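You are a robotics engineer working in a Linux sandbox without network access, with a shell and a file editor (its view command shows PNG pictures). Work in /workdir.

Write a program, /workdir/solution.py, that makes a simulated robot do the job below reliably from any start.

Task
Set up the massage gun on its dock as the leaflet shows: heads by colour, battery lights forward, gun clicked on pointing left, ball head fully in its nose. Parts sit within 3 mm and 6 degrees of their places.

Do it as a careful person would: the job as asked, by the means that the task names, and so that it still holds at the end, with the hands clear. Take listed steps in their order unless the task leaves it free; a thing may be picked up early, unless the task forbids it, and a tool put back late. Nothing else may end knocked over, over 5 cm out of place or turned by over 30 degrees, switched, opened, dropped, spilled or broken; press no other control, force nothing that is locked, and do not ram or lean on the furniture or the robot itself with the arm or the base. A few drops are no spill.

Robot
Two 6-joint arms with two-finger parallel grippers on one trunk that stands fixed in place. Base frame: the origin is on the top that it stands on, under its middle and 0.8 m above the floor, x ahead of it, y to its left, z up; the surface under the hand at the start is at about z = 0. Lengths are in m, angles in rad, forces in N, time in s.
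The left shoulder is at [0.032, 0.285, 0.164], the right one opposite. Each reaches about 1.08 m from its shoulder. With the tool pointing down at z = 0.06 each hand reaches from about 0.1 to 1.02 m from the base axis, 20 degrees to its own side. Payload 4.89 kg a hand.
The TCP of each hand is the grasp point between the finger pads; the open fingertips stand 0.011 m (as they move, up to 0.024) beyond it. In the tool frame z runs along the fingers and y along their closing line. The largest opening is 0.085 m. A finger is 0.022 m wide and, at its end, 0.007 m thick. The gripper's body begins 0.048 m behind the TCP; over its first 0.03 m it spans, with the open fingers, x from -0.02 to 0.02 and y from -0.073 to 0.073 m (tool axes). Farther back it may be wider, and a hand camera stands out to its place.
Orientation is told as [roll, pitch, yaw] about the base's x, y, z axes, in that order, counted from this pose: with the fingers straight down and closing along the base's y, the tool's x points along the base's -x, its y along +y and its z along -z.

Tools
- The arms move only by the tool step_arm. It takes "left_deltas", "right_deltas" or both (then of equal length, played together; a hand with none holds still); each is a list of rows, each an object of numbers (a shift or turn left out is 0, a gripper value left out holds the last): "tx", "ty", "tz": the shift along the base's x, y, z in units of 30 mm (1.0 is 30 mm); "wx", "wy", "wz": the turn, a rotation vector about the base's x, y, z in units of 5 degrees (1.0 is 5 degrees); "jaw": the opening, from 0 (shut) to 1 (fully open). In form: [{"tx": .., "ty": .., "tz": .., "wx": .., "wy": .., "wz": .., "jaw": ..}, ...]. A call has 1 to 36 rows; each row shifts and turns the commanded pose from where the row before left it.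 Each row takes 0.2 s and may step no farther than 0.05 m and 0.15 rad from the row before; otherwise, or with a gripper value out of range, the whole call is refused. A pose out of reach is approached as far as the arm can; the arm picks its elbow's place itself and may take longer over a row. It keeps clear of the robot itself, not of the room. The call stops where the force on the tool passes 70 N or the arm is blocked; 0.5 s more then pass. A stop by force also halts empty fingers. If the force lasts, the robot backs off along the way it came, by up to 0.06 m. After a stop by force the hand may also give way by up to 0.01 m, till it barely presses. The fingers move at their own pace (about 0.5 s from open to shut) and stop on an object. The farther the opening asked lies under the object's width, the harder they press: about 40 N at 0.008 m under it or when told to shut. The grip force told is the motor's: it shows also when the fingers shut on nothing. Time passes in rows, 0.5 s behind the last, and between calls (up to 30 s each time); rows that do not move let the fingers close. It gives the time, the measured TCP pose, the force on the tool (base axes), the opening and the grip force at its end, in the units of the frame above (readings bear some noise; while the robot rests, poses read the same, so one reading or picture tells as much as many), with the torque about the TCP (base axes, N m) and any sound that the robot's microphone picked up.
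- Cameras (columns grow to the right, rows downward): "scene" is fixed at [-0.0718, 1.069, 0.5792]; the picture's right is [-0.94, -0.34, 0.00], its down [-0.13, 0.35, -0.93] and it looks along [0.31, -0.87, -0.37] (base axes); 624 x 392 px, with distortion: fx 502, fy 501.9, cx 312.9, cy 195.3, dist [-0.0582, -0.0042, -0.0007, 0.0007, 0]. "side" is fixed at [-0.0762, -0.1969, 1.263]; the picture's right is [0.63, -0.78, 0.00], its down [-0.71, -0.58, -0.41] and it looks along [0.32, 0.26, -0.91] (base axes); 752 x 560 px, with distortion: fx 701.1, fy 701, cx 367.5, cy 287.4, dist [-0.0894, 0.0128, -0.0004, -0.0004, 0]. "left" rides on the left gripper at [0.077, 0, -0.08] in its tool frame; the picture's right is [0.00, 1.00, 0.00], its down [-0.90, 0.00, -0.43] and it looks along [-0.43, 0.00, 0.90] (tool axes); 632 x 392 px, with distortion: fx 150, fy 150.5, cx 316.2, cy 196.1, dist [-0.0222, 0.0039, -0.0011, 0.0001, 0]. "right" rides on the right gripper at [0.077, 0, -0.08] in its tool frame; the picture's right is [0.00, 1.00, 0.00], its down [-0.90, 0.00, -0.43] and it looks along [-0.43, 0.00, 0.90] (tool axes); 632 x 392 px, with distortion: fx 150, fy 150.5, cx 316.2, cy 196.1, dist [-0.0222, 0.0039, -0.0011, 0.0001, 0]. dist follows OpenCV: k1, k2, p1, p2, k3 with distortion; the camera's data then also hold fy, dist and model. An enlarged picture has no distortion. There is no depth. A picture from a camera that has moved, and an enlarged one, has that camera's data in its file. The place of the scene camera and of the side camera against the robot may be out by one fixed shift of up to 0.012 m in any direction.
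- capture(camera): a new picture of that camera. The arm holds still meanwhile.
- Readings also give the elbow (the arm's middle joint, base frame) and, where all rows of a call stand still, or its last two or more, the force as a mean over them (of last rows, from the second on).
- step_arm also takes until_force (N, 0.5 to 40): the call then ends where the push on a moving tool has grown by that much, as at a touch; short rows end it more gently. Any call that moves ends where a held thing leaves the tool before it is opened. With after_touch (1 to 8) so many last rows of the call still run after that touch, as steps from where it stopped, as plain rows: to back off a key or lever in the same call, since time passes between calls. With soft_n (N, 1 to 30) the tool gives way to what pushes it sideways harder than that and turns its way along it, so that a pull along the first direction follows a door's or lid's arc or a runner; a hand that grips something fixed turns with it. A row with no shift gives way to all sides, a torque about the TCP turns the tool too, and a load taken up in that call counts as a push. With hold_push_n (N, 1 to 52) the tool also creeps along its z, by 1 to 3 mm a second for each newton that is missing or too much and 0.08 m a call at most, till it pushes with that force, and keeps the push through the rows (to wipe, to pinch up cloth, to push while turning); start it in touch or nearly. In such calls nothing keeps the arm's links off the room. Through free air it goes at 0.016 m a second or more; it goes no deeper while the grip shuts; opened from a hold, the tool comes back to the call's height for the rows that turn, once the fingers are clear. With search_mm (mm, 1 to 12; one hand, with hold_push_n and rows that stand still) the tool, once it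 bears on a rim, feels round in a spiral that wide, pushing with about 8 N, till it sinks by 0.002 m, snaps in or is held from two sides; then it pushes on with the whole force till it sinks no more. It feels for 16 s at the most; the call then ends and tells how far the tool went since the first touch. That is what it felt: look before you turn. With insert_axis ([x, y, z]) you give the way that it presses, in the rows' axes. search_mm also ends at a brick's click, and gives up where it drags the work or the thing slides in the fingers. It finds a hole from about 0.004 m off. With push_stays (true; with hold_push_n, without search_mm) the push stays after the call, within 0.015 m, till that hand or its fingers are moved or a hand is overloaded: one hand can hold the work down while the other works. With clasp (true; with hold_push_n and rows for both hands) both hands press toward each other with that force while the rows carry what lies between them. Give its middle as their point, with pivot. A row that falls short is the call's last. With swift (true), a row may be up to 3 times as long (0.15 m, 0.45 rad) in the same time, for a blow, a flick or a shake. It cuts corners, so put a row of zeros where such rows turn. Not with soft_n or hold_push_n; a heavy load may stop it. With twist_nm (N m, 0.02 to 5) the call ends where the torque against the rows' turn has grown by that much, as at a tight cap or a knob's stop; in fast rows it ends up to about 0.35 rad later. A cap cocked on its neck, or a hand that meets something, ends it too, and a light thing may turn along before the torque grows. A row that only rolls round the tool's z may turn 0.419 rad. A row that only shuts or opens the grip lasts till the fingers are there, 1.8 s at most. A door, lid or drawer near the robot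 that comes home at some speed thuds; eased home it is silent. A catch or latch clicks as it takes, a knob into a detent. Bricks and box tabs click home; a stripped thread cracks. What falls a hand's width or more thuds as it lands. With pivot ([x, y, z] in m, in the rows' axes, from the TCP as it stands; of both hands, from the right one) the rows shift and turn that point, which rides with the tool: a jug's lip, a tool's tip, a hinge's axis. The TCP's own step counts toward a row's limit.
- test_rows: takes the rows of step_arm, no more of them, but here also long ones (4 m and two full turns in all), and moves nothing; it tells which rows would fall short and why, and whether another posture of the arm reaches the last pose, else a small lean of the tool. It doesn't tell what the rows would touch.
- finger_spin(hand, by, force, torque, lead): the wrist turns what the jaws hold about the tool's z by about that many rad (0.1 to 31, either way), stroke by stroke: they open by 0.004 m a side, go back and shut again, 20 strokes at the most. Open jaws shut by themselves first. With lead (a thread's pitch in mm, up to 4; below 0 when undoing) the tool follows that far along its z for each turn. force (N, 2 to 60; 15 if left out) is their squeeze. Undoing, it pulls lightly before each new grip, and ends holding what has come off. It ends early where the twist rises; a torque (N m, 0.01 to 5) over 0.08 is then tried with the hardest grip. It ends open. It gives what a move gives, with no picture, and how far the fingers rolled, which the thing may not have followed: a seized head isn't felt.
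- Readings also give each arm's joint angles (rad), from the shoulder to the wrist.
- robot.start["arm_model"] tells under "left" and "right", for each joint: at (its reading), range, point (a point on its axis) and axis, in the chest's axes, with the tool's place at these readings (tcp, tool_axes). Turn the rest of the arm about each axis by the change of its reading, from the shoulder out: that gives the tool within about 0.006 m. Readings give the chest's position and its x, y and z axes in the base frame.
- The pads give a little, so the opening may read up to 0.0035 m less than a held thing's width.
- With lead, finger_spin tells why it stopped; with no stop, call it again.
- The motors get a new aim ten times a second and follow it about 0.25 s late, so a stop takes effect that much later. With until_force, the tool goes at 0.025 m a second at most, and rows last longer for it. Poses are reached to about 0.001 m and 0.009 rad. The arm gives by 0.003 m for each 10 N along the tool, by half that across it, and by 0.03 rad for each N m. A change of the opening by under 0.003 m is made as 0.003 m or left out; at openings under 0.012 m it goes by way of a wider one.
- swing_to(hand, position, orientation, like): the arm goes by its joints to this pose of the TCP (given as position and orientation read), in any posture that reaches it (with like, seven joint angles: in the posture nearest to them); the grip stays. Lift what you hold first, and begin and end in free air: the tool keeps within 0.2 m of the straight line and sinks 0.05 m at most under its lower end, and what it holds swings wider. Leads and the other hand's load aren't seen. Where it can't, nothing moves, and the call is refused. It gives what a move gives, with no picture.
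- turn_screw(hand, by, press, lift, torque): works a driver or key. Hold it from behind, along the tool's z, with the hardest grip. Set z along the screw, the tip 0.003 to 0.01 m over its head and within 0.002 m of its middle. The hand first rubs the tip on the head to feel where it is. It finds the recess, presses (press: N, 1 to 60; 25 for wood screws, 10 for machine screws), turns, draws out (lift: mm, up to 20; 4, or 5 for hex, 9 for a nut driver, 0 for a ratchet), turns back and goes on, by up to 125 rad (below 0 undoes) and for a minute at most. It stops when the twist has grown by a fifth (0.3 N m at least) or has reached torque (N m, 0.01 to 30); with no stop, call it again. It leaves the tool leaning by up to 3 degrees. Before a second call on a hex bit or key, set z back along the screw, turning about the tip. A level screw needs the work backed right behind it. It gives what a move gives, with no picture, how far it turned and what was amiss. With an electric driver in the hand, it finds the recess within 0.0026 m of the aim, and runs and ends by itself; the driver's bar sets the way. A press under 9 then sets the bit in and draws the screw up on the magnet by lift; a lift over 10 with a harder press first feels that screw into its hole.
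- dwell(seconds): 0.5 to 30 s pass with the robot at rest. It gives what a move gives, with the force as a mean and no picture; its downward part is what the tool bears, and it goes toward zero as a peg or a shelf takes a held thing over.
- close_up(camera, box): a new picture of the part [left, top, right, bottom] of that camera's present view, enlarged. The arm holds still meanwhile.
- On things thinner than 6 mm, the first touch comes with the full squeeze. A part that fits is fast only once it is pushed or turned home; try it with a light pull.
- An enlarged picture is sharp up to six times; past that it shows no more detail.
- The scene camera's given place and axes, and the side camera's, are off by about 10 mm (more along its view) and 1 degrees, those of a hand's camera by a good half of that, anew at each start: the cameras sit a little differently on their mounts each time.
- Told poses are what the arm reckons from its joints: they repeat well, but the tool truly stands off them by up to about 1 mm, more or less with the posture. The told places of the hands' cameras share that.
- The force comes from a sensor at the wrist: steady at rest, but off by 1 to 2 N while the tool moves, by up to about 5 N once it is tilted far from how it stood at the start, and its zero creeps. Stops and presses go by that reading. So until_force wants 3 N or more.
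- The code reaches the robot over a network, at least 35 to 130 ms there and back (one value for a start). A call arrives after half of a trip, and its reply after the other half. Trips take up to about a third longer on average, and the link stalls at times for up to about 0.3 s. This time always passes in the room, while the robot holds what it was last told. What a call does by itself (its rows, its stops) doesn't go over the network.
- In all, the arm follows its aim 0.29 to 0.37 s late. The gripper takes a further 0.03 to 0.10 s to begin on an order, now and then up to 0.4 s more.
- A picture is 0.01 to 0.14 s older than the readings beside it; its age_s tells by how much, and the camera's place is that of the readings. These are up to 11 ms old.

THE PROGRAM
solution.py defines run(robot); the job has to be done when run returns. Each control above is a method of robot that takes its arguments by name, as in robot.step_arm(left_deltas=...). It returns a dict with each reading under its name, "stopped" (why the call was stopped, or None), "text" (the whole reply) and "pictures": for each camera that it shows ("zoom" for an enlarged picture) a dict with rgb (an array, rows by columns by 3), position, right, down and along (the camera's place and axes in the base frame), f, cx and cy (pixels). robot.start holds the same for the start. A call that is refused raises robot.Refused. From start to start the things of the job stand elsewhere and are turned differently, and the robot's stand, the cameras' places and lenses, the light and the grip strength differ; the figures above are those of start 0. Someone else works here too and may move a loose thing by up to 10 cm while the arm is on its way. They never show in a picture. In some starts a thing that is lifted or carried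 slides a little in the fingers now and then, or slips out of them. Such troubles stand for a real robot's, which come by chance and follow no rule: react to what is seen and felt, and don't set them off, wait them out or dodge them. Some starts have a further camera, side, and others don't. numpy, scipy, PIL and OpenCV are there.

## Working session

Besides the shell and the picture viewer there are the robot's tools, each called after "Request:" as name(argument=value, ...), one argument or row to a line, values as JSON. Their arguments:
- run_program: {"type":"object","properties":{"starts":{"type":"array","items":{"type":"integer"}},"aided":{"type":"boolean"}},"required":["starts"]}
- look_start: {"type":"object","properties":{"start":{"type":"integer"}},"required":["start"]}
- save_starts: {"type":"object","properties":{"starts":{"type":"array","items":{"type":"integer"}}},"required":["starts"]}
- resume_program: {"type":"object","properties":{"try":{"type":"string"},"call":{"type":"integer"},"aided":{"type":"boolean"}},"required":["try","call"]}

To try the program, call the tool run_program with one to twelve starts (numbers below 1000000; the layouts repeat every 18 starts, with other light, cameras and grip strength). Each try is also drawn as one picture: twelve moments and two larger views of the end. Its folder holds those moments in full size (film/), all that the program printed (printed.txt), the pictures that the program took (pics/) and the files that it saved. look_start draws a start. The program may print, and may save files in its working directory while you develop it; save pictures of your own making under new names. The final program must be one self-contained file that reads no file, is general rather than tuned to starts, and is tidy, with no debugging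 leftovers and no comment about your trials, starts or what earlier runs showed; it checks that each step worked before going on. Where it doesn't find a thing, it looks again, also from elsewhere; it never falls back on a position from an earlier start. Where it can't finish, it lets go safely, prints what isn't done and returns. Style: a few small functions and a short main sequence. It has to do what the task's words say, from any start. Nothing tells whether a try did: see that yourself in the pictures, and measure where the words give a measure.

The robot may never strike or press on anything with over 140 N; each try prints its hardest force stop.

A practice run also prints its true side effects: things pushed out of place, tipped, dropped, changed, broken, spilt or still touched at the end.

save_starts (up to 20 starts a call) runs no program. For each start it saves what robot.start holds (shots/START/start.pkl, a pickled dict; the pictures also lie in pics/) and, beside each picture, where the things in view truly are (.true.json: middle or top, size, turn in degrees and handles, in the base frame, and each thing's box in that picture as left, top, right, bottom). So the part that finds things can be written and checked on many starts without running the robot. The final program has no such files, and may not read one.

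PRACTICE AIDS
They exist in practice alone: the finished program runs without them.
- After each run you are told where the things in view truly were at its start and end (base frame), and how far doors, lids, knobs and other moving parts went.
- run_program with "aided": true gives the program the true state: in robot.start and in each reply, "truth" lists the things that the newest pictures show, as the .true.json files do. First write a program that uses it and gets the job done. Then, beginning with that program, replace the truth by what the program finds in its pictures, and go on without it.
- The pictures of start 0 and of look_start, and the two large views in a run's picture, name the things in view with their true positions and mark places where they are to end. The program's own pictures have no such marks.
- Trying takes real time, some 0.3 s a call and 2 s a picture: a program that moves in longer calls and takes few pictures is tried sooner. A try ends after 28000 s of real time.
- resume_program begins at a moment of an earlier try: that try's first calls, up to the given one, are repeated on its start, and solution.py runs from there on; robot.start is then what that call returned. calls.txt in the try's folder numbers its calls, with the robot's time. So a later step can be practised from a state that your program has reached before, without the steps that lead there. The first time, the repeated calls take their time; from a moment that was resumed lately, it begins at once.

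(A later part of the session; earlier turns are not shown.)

```bash
cd /workdir; cat src/c_see.py src/d_find.py
```

```text
# ---------------------------------------------------------------- seeing

PAINTS = {'red': (358, 12, 0.45), 'orange': (23, 10, 0.6), 'yellow': (47, 10, 0.5), 'green': (130, 35, 0.3),
          'blue': (212, 18, 0.38), 'purple': (268, 25, 0.27), 'pink': (335, 13, 0.35), 'wood': (32, 16, 0.22)}


def likeness(rgb, colour):
    """From 0 to 1, how well pixels match a colour."""
    hsv = cv2.cvtColor(rgb.reshape(-1, 1, 3), cv2.COLOR_RGB2HSV).reshape(rgb.shape)
    hue, saturation, value = np.moveaxis(hsv, -1, 0)
    if colour == 'black':
        return ramp(value, 0.45, 0.3) * ramp(saturation * value, 0.1, 0.05)
    if colour not in PAINTS:
        return ramp(saturation, 0.6, 0.4) * ramp(value, 0.12, 0.25)
    centre, spread, least = PAINTS[colour]
    off = np.abs((hue - centre + 180) % 360 - 180)
    return ramp(off, spread + 3, spread - 3) * ramp(saturation, least - 0.08, least + 0.08) * ramp(value, 0.08, 0.16)


def border(colour, inside, outside):
    """From 0 to 1, how well pairs of pixels could lie on either side of the outline of something of that colour."""
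    like = likeness(inside, colour)
    if colour == 'black':
        return np.maximum(like, 0.2) * ramp(outside.max(-1) / (inside.max(-1) + 1e-3), 1.0, 1.25)
    if colour == 'grey':
        return likeness(outside, 'wood') * (1 - likeness(inside, 'wood'))
    return like * (1 - likeness(outside, colour)) if colour in PAINTS else like


class Camera:
    """What has been learnt of a hand camera: its mounting error and colour cast."""

    def __init__(self):
        self.error = np.zeros(6)
        self.gains = np.ones(3, np.float32)


class View:
    """An enlarged picture of a target, with the spheres of the fingers that stand in it."""

    def __init__(self, picture, camera, target, fingers):
        axes = Rotation.from_matrix(np.c_[picture['right'], picture['down'], picture['along']]).as_matrix()
        self.told, self.camera, self.target, self.fingers = pose(picture['position'], axes), camera, target, fingers
        self.focal, self.centre = picture['f'], np.array([picture['cx'], picture['cy']])
        self.raw = cv2.GaussianBlur(picture['rgb'].astype(np.float32) / 255, (0, 0), 0.7)
        self.size = np.array(self.raw.shape[1::-1])

    @property
    def pose(self):
        return self.told @ nudge(self.camera.error)

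    def project(self, points):
        place = self.pose
        local = (points - place[:3, 3]) @ place[:3, :3]
        return local[..., :2] * (self.focal / np.maximum(local[..., 2:], 1e-3)) + self.centre

    def pixels_per_mm(self, point):
        return self.focal * MM / max((inverse(self.pose) @ np.r_[point, 1])[2], 0.03)

    def shows(self, pixels, margin=1):
        return np.all((pixels >= margin) & (pixels <= self.size - 1 - margin), -1)

    def sees(self, points):
        """Whether points lie in the picture and not behind the fingers."""
        eye = self.pose[:3, 3]
        rays, centres = unit(points - eye), self.fingers[:, :3] - eye
        along = np.clip(rays @ centres.T, 0, length(points - eye)[..., None])
        misses = np.sum(centres ** 2, -1) - 2 * along * (rays @ centres.T) + along ** 2
        return self.shows(self.project(points), 4) & np.all(misses > (self.fingers[:, 3] + MM) ** 2, -1)

    def colours(self, pixels):
        pixels = pixels.astype(np.float32)
        return cv2.remap(self.raw, pixels, None, cv2.INTER_LINEAR, borderMode=cv2.BORDER_REPLICATE) * self.camera.gains


def outline(corners, poses, view, count, sides):
    """Evenly spread points of a solid's outline at each pose: own coordinates, pixels, normals, spacing."""
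    turn = np.linspace(0, 2 * np.pi, sides, endpoint=False)
    pixels = view.project(carry(poses, corners)).astype(np.float32)
    first = (np.float32([np.cos(turn), np.sin(turn)]).T @ pixels.swapaxes(1, 2)).argmax(-1)
    second, row = np.roll(first, -1, 1), np.arange(len(poses))[:, None]
    sides = pixels[row, second] - pixels[row, first]
    ends = np.cumsum(length(sides), 1)
    along = (np.arange(count) + 0.5) / count * ends[:, -1:]
    side = (along[..., None] > ends[:, None, :-1]).sum(-1)
    share = ((ends[row, side] - along) / np.maximum(length(sides[row, side]), 1e-6))[..., None]
    points = corners[first[row, side]] * share + corners[second[row, side]] * (1 - share)
    return points, view.project(carry(poses, points)), unit(sides[row, side])[..., ::-1] * [1, -1], ends[:, -1] / count


def edges_near(view, colour, pixels, normals, reach):
    """Along each normal, the offset in pixels of the likeliest edge of the colour, and its strength."""
    offsets = np.arange(-reach - 3, reach + 4)
    rgb = view.colours(pixels[:, None] + normals[:, None] * offsets[:, None])
    level = np.sqrt(rgb + 0.01)
    slope = length(level[:, 4:-2] - level[:, 2:-4])
    gate = border(colour, rgb[:, :-6], rgb[:, 6:])
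    peaks = slope >= ndimage.maximum_filter1d(slope, 3, axis=1)
    peaks[:, [0, -1]] = False
    strength = peaks * gate * slope ** 2 / (slope ** 2 + 0.035 ** 2)
    best = np.clip((strength * np.exp(-0.7 * (offsets[3:-3] / reach) ** 2)).argmax(1), 1, 2 * reach - 1)
    row = np.arange(len(best))
    before, at, after = (slope[row, best + k] for k in (-1, 0, 1))
    return best - reach + np.clip(0.5 * (after - before) / (2 * at - before - after + 1e-9), -1, 1), strength[row, best]


class Match:
    """The visible outline of a thing in one view, paired with the edges found near it."""

    def __init__(self, solids, place, view, others, reach_mm):
        self.view, eye, rows = view, view.pose[:3, 3], []
        self.scale = view.pixels_per_mm(place[:3, 3])
        reach = int(reach_mm * self.scale) + 3
        covers = [(solid, place) for solid in solids] + list(others)
        for solid in solids:
            count = int(np.clip(1600 * length(solid.high - solid.low), 16, 160))
            points, pixels, normals, spacing = (a[0] for a in outline(solid.corners, place[None], view, count, 72))
            seen = view.sees(carry(place, points)) & ~hidden(eye, carry(place, points), [c for c in covers if c[0] is not solid])
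            for twin in (s for s in solids if s is not solid and s.colour == solid.colour):
                seen &= ~twin.hides(*carry(inverse(place), eye[None]), beyond(eye, place, points))
            if seen.any():
                offset, strength = edges_near(view, solid.colour, pixels[seen], normals[seen], reach)
                goal = np.sum(pixels[seen] * normals[seen], -1) + offset
                rows.append(np.c_[points[seen], normals[seen], goal, strength, np.full(len(goal), spacing / self.scale)])
        rows = np.vstack(rows + [np.zeros((0, 8))])
        self.points, self.normals, (self.goal, self.strength, self.span) = rows[:, :3], rows[:, 3:5], rows[:, 5:].T

    def misfit(self, place):
        """How far in mm each outline point lies from its edge."""
        return (np.sum(self.view.project(carry(place, self.points)) * self.normals, -1) - self.goal) / self.scale

    def matched(self, place):
        """How many mm of the outline lie on an edge."""
        return np.sum(self.span * ramp(self.strength, 0.1, 0.4) * (abs(self.misfit(place)) < 0.6 + 0.6 / self.scale))


def beyond(eye, place, points):
    """The points, in own coordinates, moved farther along their lines of sight."""
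    return 2 * points - carry(inverse(place), eye[None])


def hidden(eye, points, covers):
    out = np.zeros(len(points), bool)
    for solid, place in covers:
        local = carry(inverse(place), np.vstack([eye, points]))
        rays = unit(local[1:] - local[0])
        near = length(np.cross(rays, solid.middle - local[0])) < length(solid.high - solid.middle)
        if near.any():
            out[near] |= solid.hides(local[0], local[1:][near])
    return out


def settle(residuals, weights, start, spread, softness):
    """Robust least squares on residuals in mm, with a prior of the given spread around zero."""
    state = np.array(start, float)
    for _ in range(3):
        now = residuals(state)
        slopes = np.array([residuals(state + step) - now for step in 1e-5 * np.eye(len(state))]).T / 1e-5
        trust = slopes.T * weights / (1 + (now / softness) ** 2) ** 2
        state -= np.linalg.solve(trust @ slopes + np.diag(spread ** -2.0), trust @ now + state / spread ** 2)
    return state


def about(frame, steps):
    """The motion(s) given by a shift and a turn in a frame's own axes."""
    return frame @ nudge(steps) @ inverse(frame)


def weights(matches):
    return np.concatenate([match.strength * match.span * min(match.scale, 2.5) for match in matches]) / 4


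class Fit:
    """A thing's pose, moved from a guess till its outline lies on edges; spread tells how freely, in the frame's axes."""

    def __init__(self, thing, guess, views, others, spread, frame=None, reaches=(4, 2, 1)):
        frame = pose(thing.centre(guess)) if frame is None else frame
        state = np.zeros(6)
        for reach in reaches:
            matches = [Match(thing.solids, about(frame, state) @ guess, view, others, reach) for view in views]
            state = settle(lambda s: np.concatenate([m.misfit(about(frame, s) @ guess) for m in matches]),
                           weights(matches), state, spread, 0.3 + 0.6 * reach)
        self.place = about(frame, state) @ guess
        self.visible = sum(match.span.sum() for match in matches)
        self.matched = sum(match.matched(self.place) for match in matches)
        self.share, self.merit = self.matched / (self.visible + 1e-9), self.matched / (self.visible + 100)


def play(shift, turn):
    """A spread of so many mm and degrees."""
    return np.r_[np.ones(3) * shift * MM, np.ones(3) * np.radians(turn)]

# ---------------------------------------------------------------- finding

DICE = np.random.default_rng(0)
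RESTING = np.concatenate(spin('z', np.arange(0, 360, 12))[:, None] @ [pose(), *SIDEWAYS @ spin('z', [0, 90, 180, 270])])
ANYHOW = pose(axes=Rotation.random(400, random_state=0).as_matrix())


def resemblance(thing, places, views, reach_mm):
    """For each pose, roughly how many mm of the thing's outline part its colours from their surroundings."""
    total = np.zeros(len(places))
    for view, solid in itertools.product(views, thing.solids):
        scale = view.pixels_per_mm(thing.centre(places).mean(0))
        _, pixels, normals, spacing = outline(solid.rough, places, view, 14, 16)
        depth = np.minimum(reach_mm * scale, spacing[:, None, None])
        inside, outside = view.colours(pixels - normals * depth), view.colours(pixels + normals * reach_mm * scale)
        edges = border(solid.colour, inside, outside) * ramp(length(np.sqrt(inside) - np.sqrt(outside)), 0.02, 0.1)
        total += np.sum(edges * view.shows(pixels), 1) * spacing / scale
    return total


def breed(thing, places, views, spread, frame=None, reaches=(6, 4.5, 3, 2, 1.5), kept=16):
    """Improves guesses by chance changes, keeping the best of each round, and gives the very best."""
    for reach in reaches:
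        places = places[np.argsort(-resemblance(thing, places, views, reach))[:kept]]
        parents = np.repeat(places, 12, 0)
        frames = pose(thing.centre(parents)) if frame is None else frame
        steps = DICE.normal(size=(len(parents), 6)) * spread * reach / reaches[0]
        places = np.concatenate([places, about(frames, steps) @ parents])
    return places[resemblance(thing, places, views, reaches[-1]).argmax()]


def blobs(solid, views, points):
    """For each point, how much the views show there a patch of the solid's colour and thickness."""
    votes, voters = np.zeros((2, len(points)))
    for view in views:
        rgb, pixels, scale = view.raw * view.camera.gains, view.project(points), view.pixels_per_mm(view.target)
        paint = likeness(rgb, solid.colour)
        if solid.colour == 'black':
            paint *= ramp(rgb.max(-1), 0.45, 0.12)
        blur = 0.3 * min(solid.high - solid.low) / MM * scale
        paint = cv2.GaussianBlur(paint, (0, 0), blur) - cv2.GaussianBlur(paint, (0, 0), 3 * blur)
        paint = np.sqrt(cv2.dilate(paint, np.ones((int(4 * scale) | 1,) * 2)).clip(0))
        shown = view.shows(pixels)
        votes[shown] += paint[tuple(pixels[shown].round().astype(int).T[::-1])]
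        voters += shown
    return votes / (voters + 0.7) * (voters > 1)


def peaks(votes, points, count=6):
    """The middles of the clusters of points with the most votes."""
    order = np.argsort(-votes)[:20000]
    for _ in range(count):
        if len(order) and votes[order[0]] > 0.4 * votes.max() > 0:
            near = length(points[order] - points[order[0]]) < 0.035
            yield np.average(points[order[near]], 0, ramp(votes[order[near]] / votes[order[0]], 0.7, 1))
            order = order[~near]


def lit(place, views):
    """From 0 to 1, how clearly the battery's lights show where this pose puts them; a half if no view faces that side."""
    lamps = carry(place, LIGHTS)
    facing = [view for view in views if angle(-place[:3, 1], view.pose[:3, 3] - lamps[0]) < 78 and view.sees(lamps).all()]
    return max((likeness(view.colours(view.project(lamps[None])), 'green').mean() for view in facing), default=0.5)


def polish(thing, guess, views, others):
    """The best fit from a guess and from those of its turns that look much the same."""
    fit = Fit(thing, guess, views, others, play(10, 20))
    turns = {ROUND: [], 5: [24, 48], 2: [90], 1: [90, 180, 270] if thing is BATTERY else []}[thing.fold]
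    twins = [Fit(thing, fit.place @ spin('z', turn), views, others, play(10, 20)) for turn in turns]
    return max([fit] + twins, key=lambda fit: fit.merit + (lit(fit.place, views) if thing is BATTERY else 0))


def guesses(thing, point):
    """Sets of poses with the thing's first solid near the point, and how each may vary: resting on the board, or anyhow."""
    places = pose(point) @ np.concatenate([RESTING, ANYHOW]) @ pose(-thing.solids[0].middle)
    heights = carry(places, thing.corners)[..., 2].min(1) - BOARD_TOP
    resting = (abs(heights) < 0.025) & (np.arange(len(places)) < len(RESTING))
    return [(shifted(places, -heights[:, None] * UP)[resting], play((4, 4, 1), (0, 0, 8))),
            (places[heights > -0.02], play(3, 10))]


def find(thing, views, points, others):
    """The fit of a part that lies anyhow at one of the points, or None."""
    fits = []
    for point in peaks(blobs(thing.solids[0], views, points), points):
        near = sorted((view for view in views if view.sees(point[None])[0]), key=lambda view: length(view.target - point))
        fits += [polish(thing, breed(thing, places, near[:6], spread), near[:9], others)
                 for places, spread in guesses(thing, point) if len(places) and len(near) > 1]
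        if any(fit.merit > 0.55 for fit in fits):
            break
    return max(fits, key=lambda fit: fit.merit, default=None)


def find_level(thing, views, height, xs, ys, yaws):
    """The fit of the dock or the board, which lie level at a known height."""
    grid = np.array(list(itertools.product(xs, ys, [height], [0], [0], np.radians(yaws))))
    guess = breed(thing, nudge(grid), views, play((6, 6, 0), (0, 0, 3)), reaches=(8, 6, 4, 3))
    return Fit(thing, guess, views, [], play((10, 10, 5), (0.5, 0.5, 5)))


def calibrate(camera, views, dock, others):
    """Learns a camera's mounting error and colour cast from its views of the dock. Gives the dock's pose, or None."""
    def misfits(state):
        camera.error = state[:6]
        return np.concatenate([match.misfit(dock @ nudge(state[6:])) for match in matches])

    around = np.arange(-0.024, 0.025, 0.008)
    fits = {view: find_level(DOCK, [view], dock[2, 3], dock[0, 3] + around, dock[1, 3] + around, [heading(dock)])
            for view in views}
    places = {view: fit.place for view, fit in fits.items() if fit.share > 0.7 and fit.matched > 700}
    if len(places) < 4:
        return None
    blank = MM * np.array([(x, y, 0) for x in (-45, 0, 45) for y in (-74, -17, 45, 122)])
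    white = [view.colours(view.project(carry(place[None], blank)))[0, view.sees(carry(place, blank))]
             for view, place in places.items()]
    camera.gains *= 0.8 / np.median(np.vstack(white), 0)
    state, spread = np.r_[camera.error, np.zeros(6)], np.r_[play(10, 1), play((30, 30, 0.05), (0.01, 0.01, 10))]
    for reach, softness in ((2, 20), (2, 2), (1, 0.8), (1, 0.5)):
        matches = [Match(DOCK.solids, place, view, others, reach) for view, place in places.items()]
        state = settle(misfits, weights(matches), state, spread, softness)
        camera.error, found = state[:6], dock @ nudge(state[6:])
        places = dict.fromkeys(places, found)
    if sum(match.matched(found) > 0.8 * match.span.sum() for match in matches) >= 4:
        return found
    camera.error = np.zeros(6)
    return None
```

```bash
cd /workdir; cat src/e_reach.py src/f_plan.py src/g_hand.py
```

```text
# ---------------------------------------------------------------- reach and clearance

DOWN = np.diag([-1.0, 1.0, -1.0, 1.0])
SHOULDER = np.array([0.06, 0.42, 0.164])
LENS = pose([0.077, 0, -0.08], [[0, -0.903, -0.43], [1, 0, 0], [0, -0.43, 0.903]])
ROOMY = 0.025


def fingertip(opening):
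    """How far the fingertips stand beyond the TCP."""
    return 23.5 * MM - 13 * MM * (np.asarray(opening) / 0.085) ** 2.6


def gripper(opening, width=None):
    """Spheres (x, y, z, radius) that cover the gripper while it moves between two openings, in the tool frame."""
    pad, tip = opening / 2 / MM, fingertip(width or opening) / MM
    groups = [((-7.2, 0, 7.2), (pad + 3.8,), (tip - 3.8, tip - 10), 4), ((-4, 4), (pad + 7.5,), tip - np.r_[15:40:8], 7.5),
              ((0,), (pad + 21,), (tip - 52,), 14), ((-9, 9), (pad + 11,), (tip - 52,), 10),
              ((-5, 5), (pad + 8, pad + 31), (tip - 68,), 15),
              ((0,), (10, 32, 54), (-69,), 21), ((55, 82), (4,), (-101,), 24), ((-37,), (10,), (-97, -112), 21)]
    return MM * np.array([(x, y * sign, z, radius) for xs, ys, zs, radius in groups
                          for x, y, z, sign in itertools.product(xs, ys, zs, (1, -1))])


def posture(side, tools):
    """For tool poses: spheres along the arm, its bearing, the last joint's angle and the margin of reach."""
    mirror = np.array([1, side, 1])
    across, ahead = tools[..., :3, 0] * mirror, tools[..., :3, 2] * mirror
    wrist = tools[..., :3, 3] * mirror - 0.242 * ahead - SHOULDER
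    span = length(wrist[..., :2])
    bearing = np.arctan2(wrist[..., 1], wrist[..., 0]) + np.arcsin(0.134 / np.maximum(span, 0.134))
    outward = np.stack([np.cos(bearing), np.sin(bearing), 0 * bearing], -1)
    inward = np.cross(outward, UP)
    link = unit(np.cross(inward, ahead))
    second = wrist - 0.1 * link
    first = second - 0.134 * inward
    out, reach = np.sum(first * outward, -1), length(first)
    lift = np.arctan2(first[..., 2], out) + np.arccos(np.clip((0.425 ** 2 + reach ** 2 - 0.392 ** 2) / (0.85 * reach), -1, 1))
    elbow = 0.425 * (np.cos(lift)[..., None] * outward + np.sin(lift)[..., None] * UP)
    roll = np.arctan2(np.sum(np.cross(link, across) * ahead, -1), -np.sum(link * across, -1))
    links = [(0.138 * inward, elbow + 0.138 * inward, 0.06), (elbow, first, 0.052), (first, second, 0.05),
             (second - 0.015 * link, wrist, 0.047), (wrist - 0.015 * ahead, wrist + 0.125 * ahead, 0.043)]
    spheres = np.stack([np.insert((a + (b - a) * share + SHOULDER) * mirror, 3, radius, -1)
                        for a, b, radius in links for share in np.linspace(0, 1, 5)], -2)
    margins = [span - 0.17, out - 0.06, reach - 0.17, 0.812 - reach, 0.15 * (3 - abs(roll)), -0.25 - ahead[..., 2]]
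    return spheres, bearing, roll, np.min(margins, 0)


def placed(poses, spheres):
    centres = carry(poses, spheres[..., :3])
    return np.concatenate([centres, np.broadcast_to(spheres[..., 3:], centres.shape[:-1] + (1,))], -1)


def clearance(spheres, obstacles):
    """The least gap, up to ROOMY, between each set of spheres and the (solid, pose) obstacles."""
    gaps = np.full(spheres.shape[:-2], ROOMY)
    lows, highs = (spheres[..., :3] - spheres[..., 3:]).min(-2), (spheres[..., :3] + spheres[..., 3:]).max(-2)
    for solid, place in obstacles:
        corners = carry(place, solid.corners)
        near = np.maximum(lows - corners.max(0), corners.min(0) - highs).max(-1) < gaps
        local, radii = (spheres[near][..., :3] - place[:3, 3]) @ place[:3, :3], spheres[near][..., 3]
        each = np.maximum(local - solid.high, solid.low - local).max(-1) - radii
        close = each < gaps[near][:, None]
        each[close] = solid.distance(local[close]) - radii[close]
        gaps[near] = np.minimum(gaps[near], each.min(-1))
    return gaps


def parking(side):
    return shifted(DOWN, [0.46, 0.63 * side, 0.41])


@functools.cache
def fixtures(side):
    """The mast and the other arm at its parking place, as obstacles."""
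    spheres = np.vstack([posture(-side, parking(-side))[0], placed(parking(-side), gripper(0.085))])
    rays = unit(np.array([ray for ray in itertools.product((-1, 0, 1), repeat=3) if any(ray)]))
    skins = spheres[:, None, :3] + (spheres[:, None, 3:] + 0.045) * rays
    return [(solid, pose()) for solid in [MAST] + [Solid(None, np.vstack(skin)) for skin in np.split(skins, [5, 15])]]


def leeway(side, tools, spheres, obstacles):
    """The clearance of the arm and of spheres that ride with the tool; below zero, too, where a pose is out of reach."""
    arm, _, _, margin = posture(side, tools)
    spheres = np.concatenate([arm, placed(tools, spheres)], -2)
    upper_arm = length(spheres[:, 12::2, None, :3] - arm[:, None, :5, :3]) - spheres[:, 12::2, None, 3]
    gaps = np.minimum(margin, upper_arm.min((1, 2)) - 0.085) / 2
    within = gaps > 0
    for group in np.split(spheres[within], [1, 10, 25], 1)[1:]:
        gaps[within] = np.minimum(gaps[within], clearance(group, obstacles + fixtures(side)))
    return gaps


def upright(lean, yaw):
    """The tool pointing down, turned by yaw degrees and then leant by a level rotation vector."""
    return pose(axes=Rotation.from_rotvec(lean).as_matrix()) @ spin('z', yaw) @ DOWN


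def sweep(side, start, end, stride=0.035):
    """Tool poses on the straight way from start to end, turning the way round that the wrist allows."""
    ends = np.stack([start, end])
    leans = unit(np.cross(-UP, ends[:, :3, 2])) * np.radians(angle(-UP, ends[:, :3, 2]))[:, None]
    yaws = heading(inverse(upright(leans, 0) @ DOWN) @ ends @ DOWN)
    _, bearing, roll, _ = posture(side, ends)
    yaws[1] += 360 * np.round((side * np.degrees(np.diff(roll + bearing)[0]) - np.diff(yaws)[0]) / 360)
    turn = np.radians(abs(yaws[1] - yaws[0])) + length(leans[1] - leans[0])
    share = np.linspace(0, 1, 2 + int(max(apart(start, end)[0] / stride, turn / 0.13)))[1:]
    mix = np.c_[1 - share, share]
    return shifted(upright(mix @ leans, mix @ yaws), mix @ ends[:, :3, 3])



# ---------------------------------------------------------------- planning

GAP = 4 * MM
BACK = pose([0, 0, -0.06])
Move = collections.namedtuple('Move', 'cost hand start grasp width goal')


@functools.cache
def grips(thing):
    """The tool poses, in a thing's frame, in which the fingers can take it; their widths and their costs."""
    rows, own = [], [(solid, pose()) for solid in thing.solids]
    pitch, flip, depth = np.array(list(itertools.product(range(0, 360, 15), (0, 180), (3, 8, 14, 20)))).T
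    for y, z, turn, width in thing.holds:
        tools = pose([0, y * MM, z * MM]) @ spin('z', turn - 90) @ spin('y', pitch) @ DOWN @ spin('z', flip)
        tools = tools @ pose(np.outer(depth * MM - fingertip(width * MM), UP))
        free = clearance(placed(tools, gripper(width * MM)), own) > -MM
        for back in (0, 0.015, 0.03):
            free &= clearance(placed(tools @ pose(-back * UP), gripper(width * MM + 2 * GAP)), own) > 3 * MM
        costs = abs(depth - 12) / 4 + tools[:, 2, 0] + (width != thing.holds[0][3])
        rows.append((tools[free], np.full(free.sum(), width * MM), costs[free]))
    return [np.concatenate(column) for column in zip(*rows)]


@functools.cache
def bulk(thing):
    """Spheres that fill a thing."""
    axes = [np.arange(-thing.radius, thing.radius, thing.radius / 6) + middle for middle in thing.middle]
    points = np.array(list(itertools.product(*axes)))
    depths = -np.min([solid.distance(points) for solid in thing.solids], 0)
    corners = np.vstack([solid.rough[::2] for solid in thing.solids])
    return np.vstack([np.c_[points, depths][depths > 2 * MM], np.insert(corners, 3, 0, 1)])


def effort(hand, tools, widths, obstacles, wanted=True):
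    """How awkward it is to take or leave something at each tool pose; infinite where it can't be done."""
    leans = angle(tools[..., :3, 2], -UP)
    gaps = np.where(wanted & (leans < 64), ROOMY, 0.0)
    for width, way in itertools.product(np.unique(widths), (tools, tools @ pose(-0.025 * UP), tools @ BACK, shifted(tools, 0.03 * UP))):
        left = (gaps > MM) & (widths == width)
        gaps[left] = np.minimum(gaps[left], leeway(hand.side, way[left], gripper(width + 2 * GAP, width), obstacles))
    rolls = posture(hand.side, tools)[2]
    return np.where(gaps > MM, leans / 15 + 7 * ramp(gaps, 0.012, 0) ** 2 + 0.2 * abs(rolls), np.inf)


def rests(bench, thing):
    """Poses in which a thing can be left on a free part of the board, the roomiest first."""
    lying = [SIDEWAYS @ spin('z', side - turn) for turn in {hold[2] for hold in thing.holds} - {90} for side in (90, -90)]
    turns = np.concatenate(spin('z', np.arange(0, 360, 30))[:, None] @ (lying + [pose()] * (thing is BATTERY)))
    turns = shifted(turns, np.c_[-thing.centre(turns)[:, :2], -carry(turns, thing.corners)[..., 2].min(1)])
    spots = MM * np.array([(x, y, 0) for x in (-80, -30, 20, 70) for y in (-240, -205, 205, 240)])
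    places = bench.places[BOARD] @ np.concatenate(pose(spots)[:, None] @ turns)
    standing = [item for item in bench.obstacles(thing) if item[0] not in (BOARD.solids[0], KEEP_OUT[0])]
    gaps = clearance(placed(places, bulk(thing)), standing)
    order = np.argsort(-gaps + 0.01 * DICE.random(len(gaps)))
    return places[order][gaps[order] > 0.01]


def transfers(bench, thing, starts, goals):
    """For each goal, the least awkward move to it from one of the starts."""
    (grasps, widths, costs), obstacles, moves = grips(thing), bench.obstacles(thing), []
    for hand in bench.hands:
        picks = effort(hand, starts[:, None] @ grasps, widths, obstacles) + costs + (hand is not bench.hand)
        totals = picks.min(0) + effort(hand, goals[:, None] @ grasps, widths, obstacles, np.isfinite(picks.min(0)))
        moves.append([Move(total[grip], hand, starts[picks[:, grip].argmin()], grasps[grip], widths[grip], goal)
                      for goal, total, grip in zip(goals, totals, totals.argmin(1))])
    return [cheapest(pair) for pair in zip(*moves)]


def cheapest(moves):
    return min(moves, key=lambda move: move.cost, default=Move(np.inf, *[None] * 5))


def plan(bench, thing):
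    """The next move of a part: into its seat, or to a rest from where that goes much more easily."""
    starts, seats = bench.places[thing] @ thing.alike, bench.seat(thing) @ thing.alike
    best, places = cheapest(transfers(bench, thing, starts, seats)), rests(bench, thing)
    for first in range(0, len(places), 60):
        if best.cost < 20 + first / 10:
            break
        there, on = (transfers(bench, thing, ends, places[first:first + 60]) for ends in (starts, seats))
        best = cheapest([best] + [a._replace(cost=a.cost + b.cost) for a, b in zip(there, on)])
    return best

# ---------------------------------------------------------------- moving

class Hand:
    """One arm with its gripper and its camera."""

    def __init__(self, robot, name):
        self.robot, self.name, self.side = robot, name, 1 if name == 'left' else -1
        self.reply, self.camera = robot.start, Camera()
        self.load, self.clicked = np.zeros((0, 4)), False

    def read(self, key):
        return self.reply[f'{self.name}_{key}']

    @property
    def pose(self):
        return pose(self.read('position'), Rotation.from_euler('xyz', self.read('orientation')).as_matrix()) @ DOWN

    @property
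    def spheres(self):
        return np.vstack([gripper(self.read('width')), self.load])

    def send(self, rows, **options):
        """Plays rows, and tells whether something stopped the hand."""
        for first in range(0, len(rows), 36):
            self.reply = self.robot.step_arm(**{f'{self.name}_deltas': rows[first:first + 36]}, **options)
            self.clicked |= any(sound in str(self.reply.get('heard')) for sound in ('snap', 'click'))
            if self.reply['stopped']:
                return True
        return False

    def rows(self, poses):
        poses = np.concatenate([[self.pose], poses])
        turns = Rotation.from_matrix(poses[1:, :3, :3] @ poses[:-1, :3, :3].swapaxes(1, 2)).as_rotvec()
        steps = np.c_[np.diff(poses[:, :3, 3], axis=0) / 0.03, np.degrees(turns) / 5]
        return [dict(zip(('tx', 'ty', 'tz', 'wx', 'wy', 'wz'), step)) for step in steps.tolist()]

    def route(self, stops, stride=0.035):
        """The poses of the straight ways through the stops, with a halt at each."""
        ways = [sweep(self.side, a, b, stride) for a, b in zip([self.pose] + stops, stops)]
        return np.concatenate([np.concatenate([way, way[-1:]]) for way in ways])

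    def go(self, *stops, within=2 * MM):
        """Moves through free air, and makes sure of having arrived."""
        for way in (list(stops), [stops[-1]], [stops[-1]]):
            if self.send(self.rows(self.route(way))):
                raise Trouble(f'the {self.name} hand was stopped: {self.reply["stopped"]}')
            off, turned = apart(self.pose, stops[-1])
            if off < within and turned < 300 * within or off > 0.015:
                break
        if off > within + 2 * MM or turned > 300 * within + 1.5:
            raise Trouble(f'the {self.name} hand fell short of its aim')

    def feel(self, target, force, stride=5 * MM):
        """Moves straight on till the target or a touch, and tells how far short it ended."""
        self.send(self.rows(sweep(self.side, self.pose, target, stride)), until_force=force)
        return apart(self.pose, target)[0]

    def way(self, target, obstacles):
        """The stops of a clear way up, across and down to the target, no higher than it has to be; or None."""
        start, best, widest = self.pose, None, 0
        low = max(start[2, 3], target[2, 3])
        for height, detour in itertools.product(np.arange(low, max(low, 0.42) + MM, 0.025), (0, 1)):
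            stops = [start] + [shifted(end, UP * (height - end[2, 3])) for end in (start, target)] + [target]
            if detour:
                middle = sweep(self.side, *stops[1:3])
                stops.insert(2, pose([0.38, 0.1 * self.side, height], middle[len(middle) // 2, :3, :3]))
            rise, *cross, sink = (leeway(self.side, sweep(self.side, a, b, 0.015), self.spheres, obstacles)
                                  for a, b in itertools.pairwise(stops))
            gap = np.concatenate(cross).min() - 0.008 * detour
            if gap > widest + 2 * MM and min(rise.min(), sink.min()) > min(rise[0], sink[-1], 5 * MM) - 3 * MM:
                best, widest = [b for a, b in itertools.pairwise(stops) if sum(apart(a, b)) > MM] or [target], gap
            if widest > 0.02:
                break
        return best

    def travel(self, target, obstacles):
        way = self.way(target, obstacles)
        if not way:
            raise Trouble(f'the {self.name} hand has no clear way')
        self.go(*way)

    def jaws(self, opening):
        self.send([{'jaw': float(np.clip(opening / 0.085, 0, 1))}, {}])
        return self.read('width')

    def snap(self, centre, radius):
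        """An enlarged picture of what lies within the radius of a point."""
        x, y, z = carry(inverse(self.pose @ LENS), centre[None])[0]
        middle = np.array([316, 196]) + 150 * np.array([x, y]) / max(z, 0.03)
        half = np.clip(150 * radius / max(z, 0.03), 33, 196) * np.array([316 / 196, 1])
        middle = np.clip(middle, half, [632, 392] - half)
        reply = self.robot.close_up(camera=self.name, box=np.r_[middle - half, middle + half].astype(int).tolist())
        fingers = gripper(self.read('width'))
        return View(reply['pictures']['zoom'], self.camera, centre, placed(self.pose, fingers[fingers[:, 2] > -0.09]))

    def look(self, centre, radius, distance, slant, bearing, obstacles, yaw=None):
        """Takes a picture of a place from a direction, or from as near to that direction as the arm gets."""
        grid = itertools.product((slant, 0.7 * slant, 0.3 * slant), (0, -25, 25, -50, 50), (0, 0.06), range(-180, 180, 30))
        slants, turns, extra, yaws = np.array(list(grid)).T
        tools = upright(np.radians(slants)[:, None] * spin('z', bearing + turns)[:, :3, 1], yaws)
        tools = shifted(tools, centre - (distance + extra)[:, None] * tools[:, :3, 2] - (tools @ LENS)[:, :3, 3])
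        twist = abs(posture(self.side, tools)[2] - posture(self.side, self.pose)[2]) if yaw is None \
            else -8 * np.cos(np.radians(yaws - yaw))
        cost = angle(tools[:, :3, 2], tools[0, :3, 2]) + 100 * extra + 3 * twist
        free = leeway(self.side, tools, self.spheres, obstacles) > 0.02
        for tool in tools[free][np.argsort(cost[free])][:20]:
            if way := self.way(tool, obstacles):
                self.go(*way, within=0.01)
                return [self.snap(centre, radius)]
        return []
```

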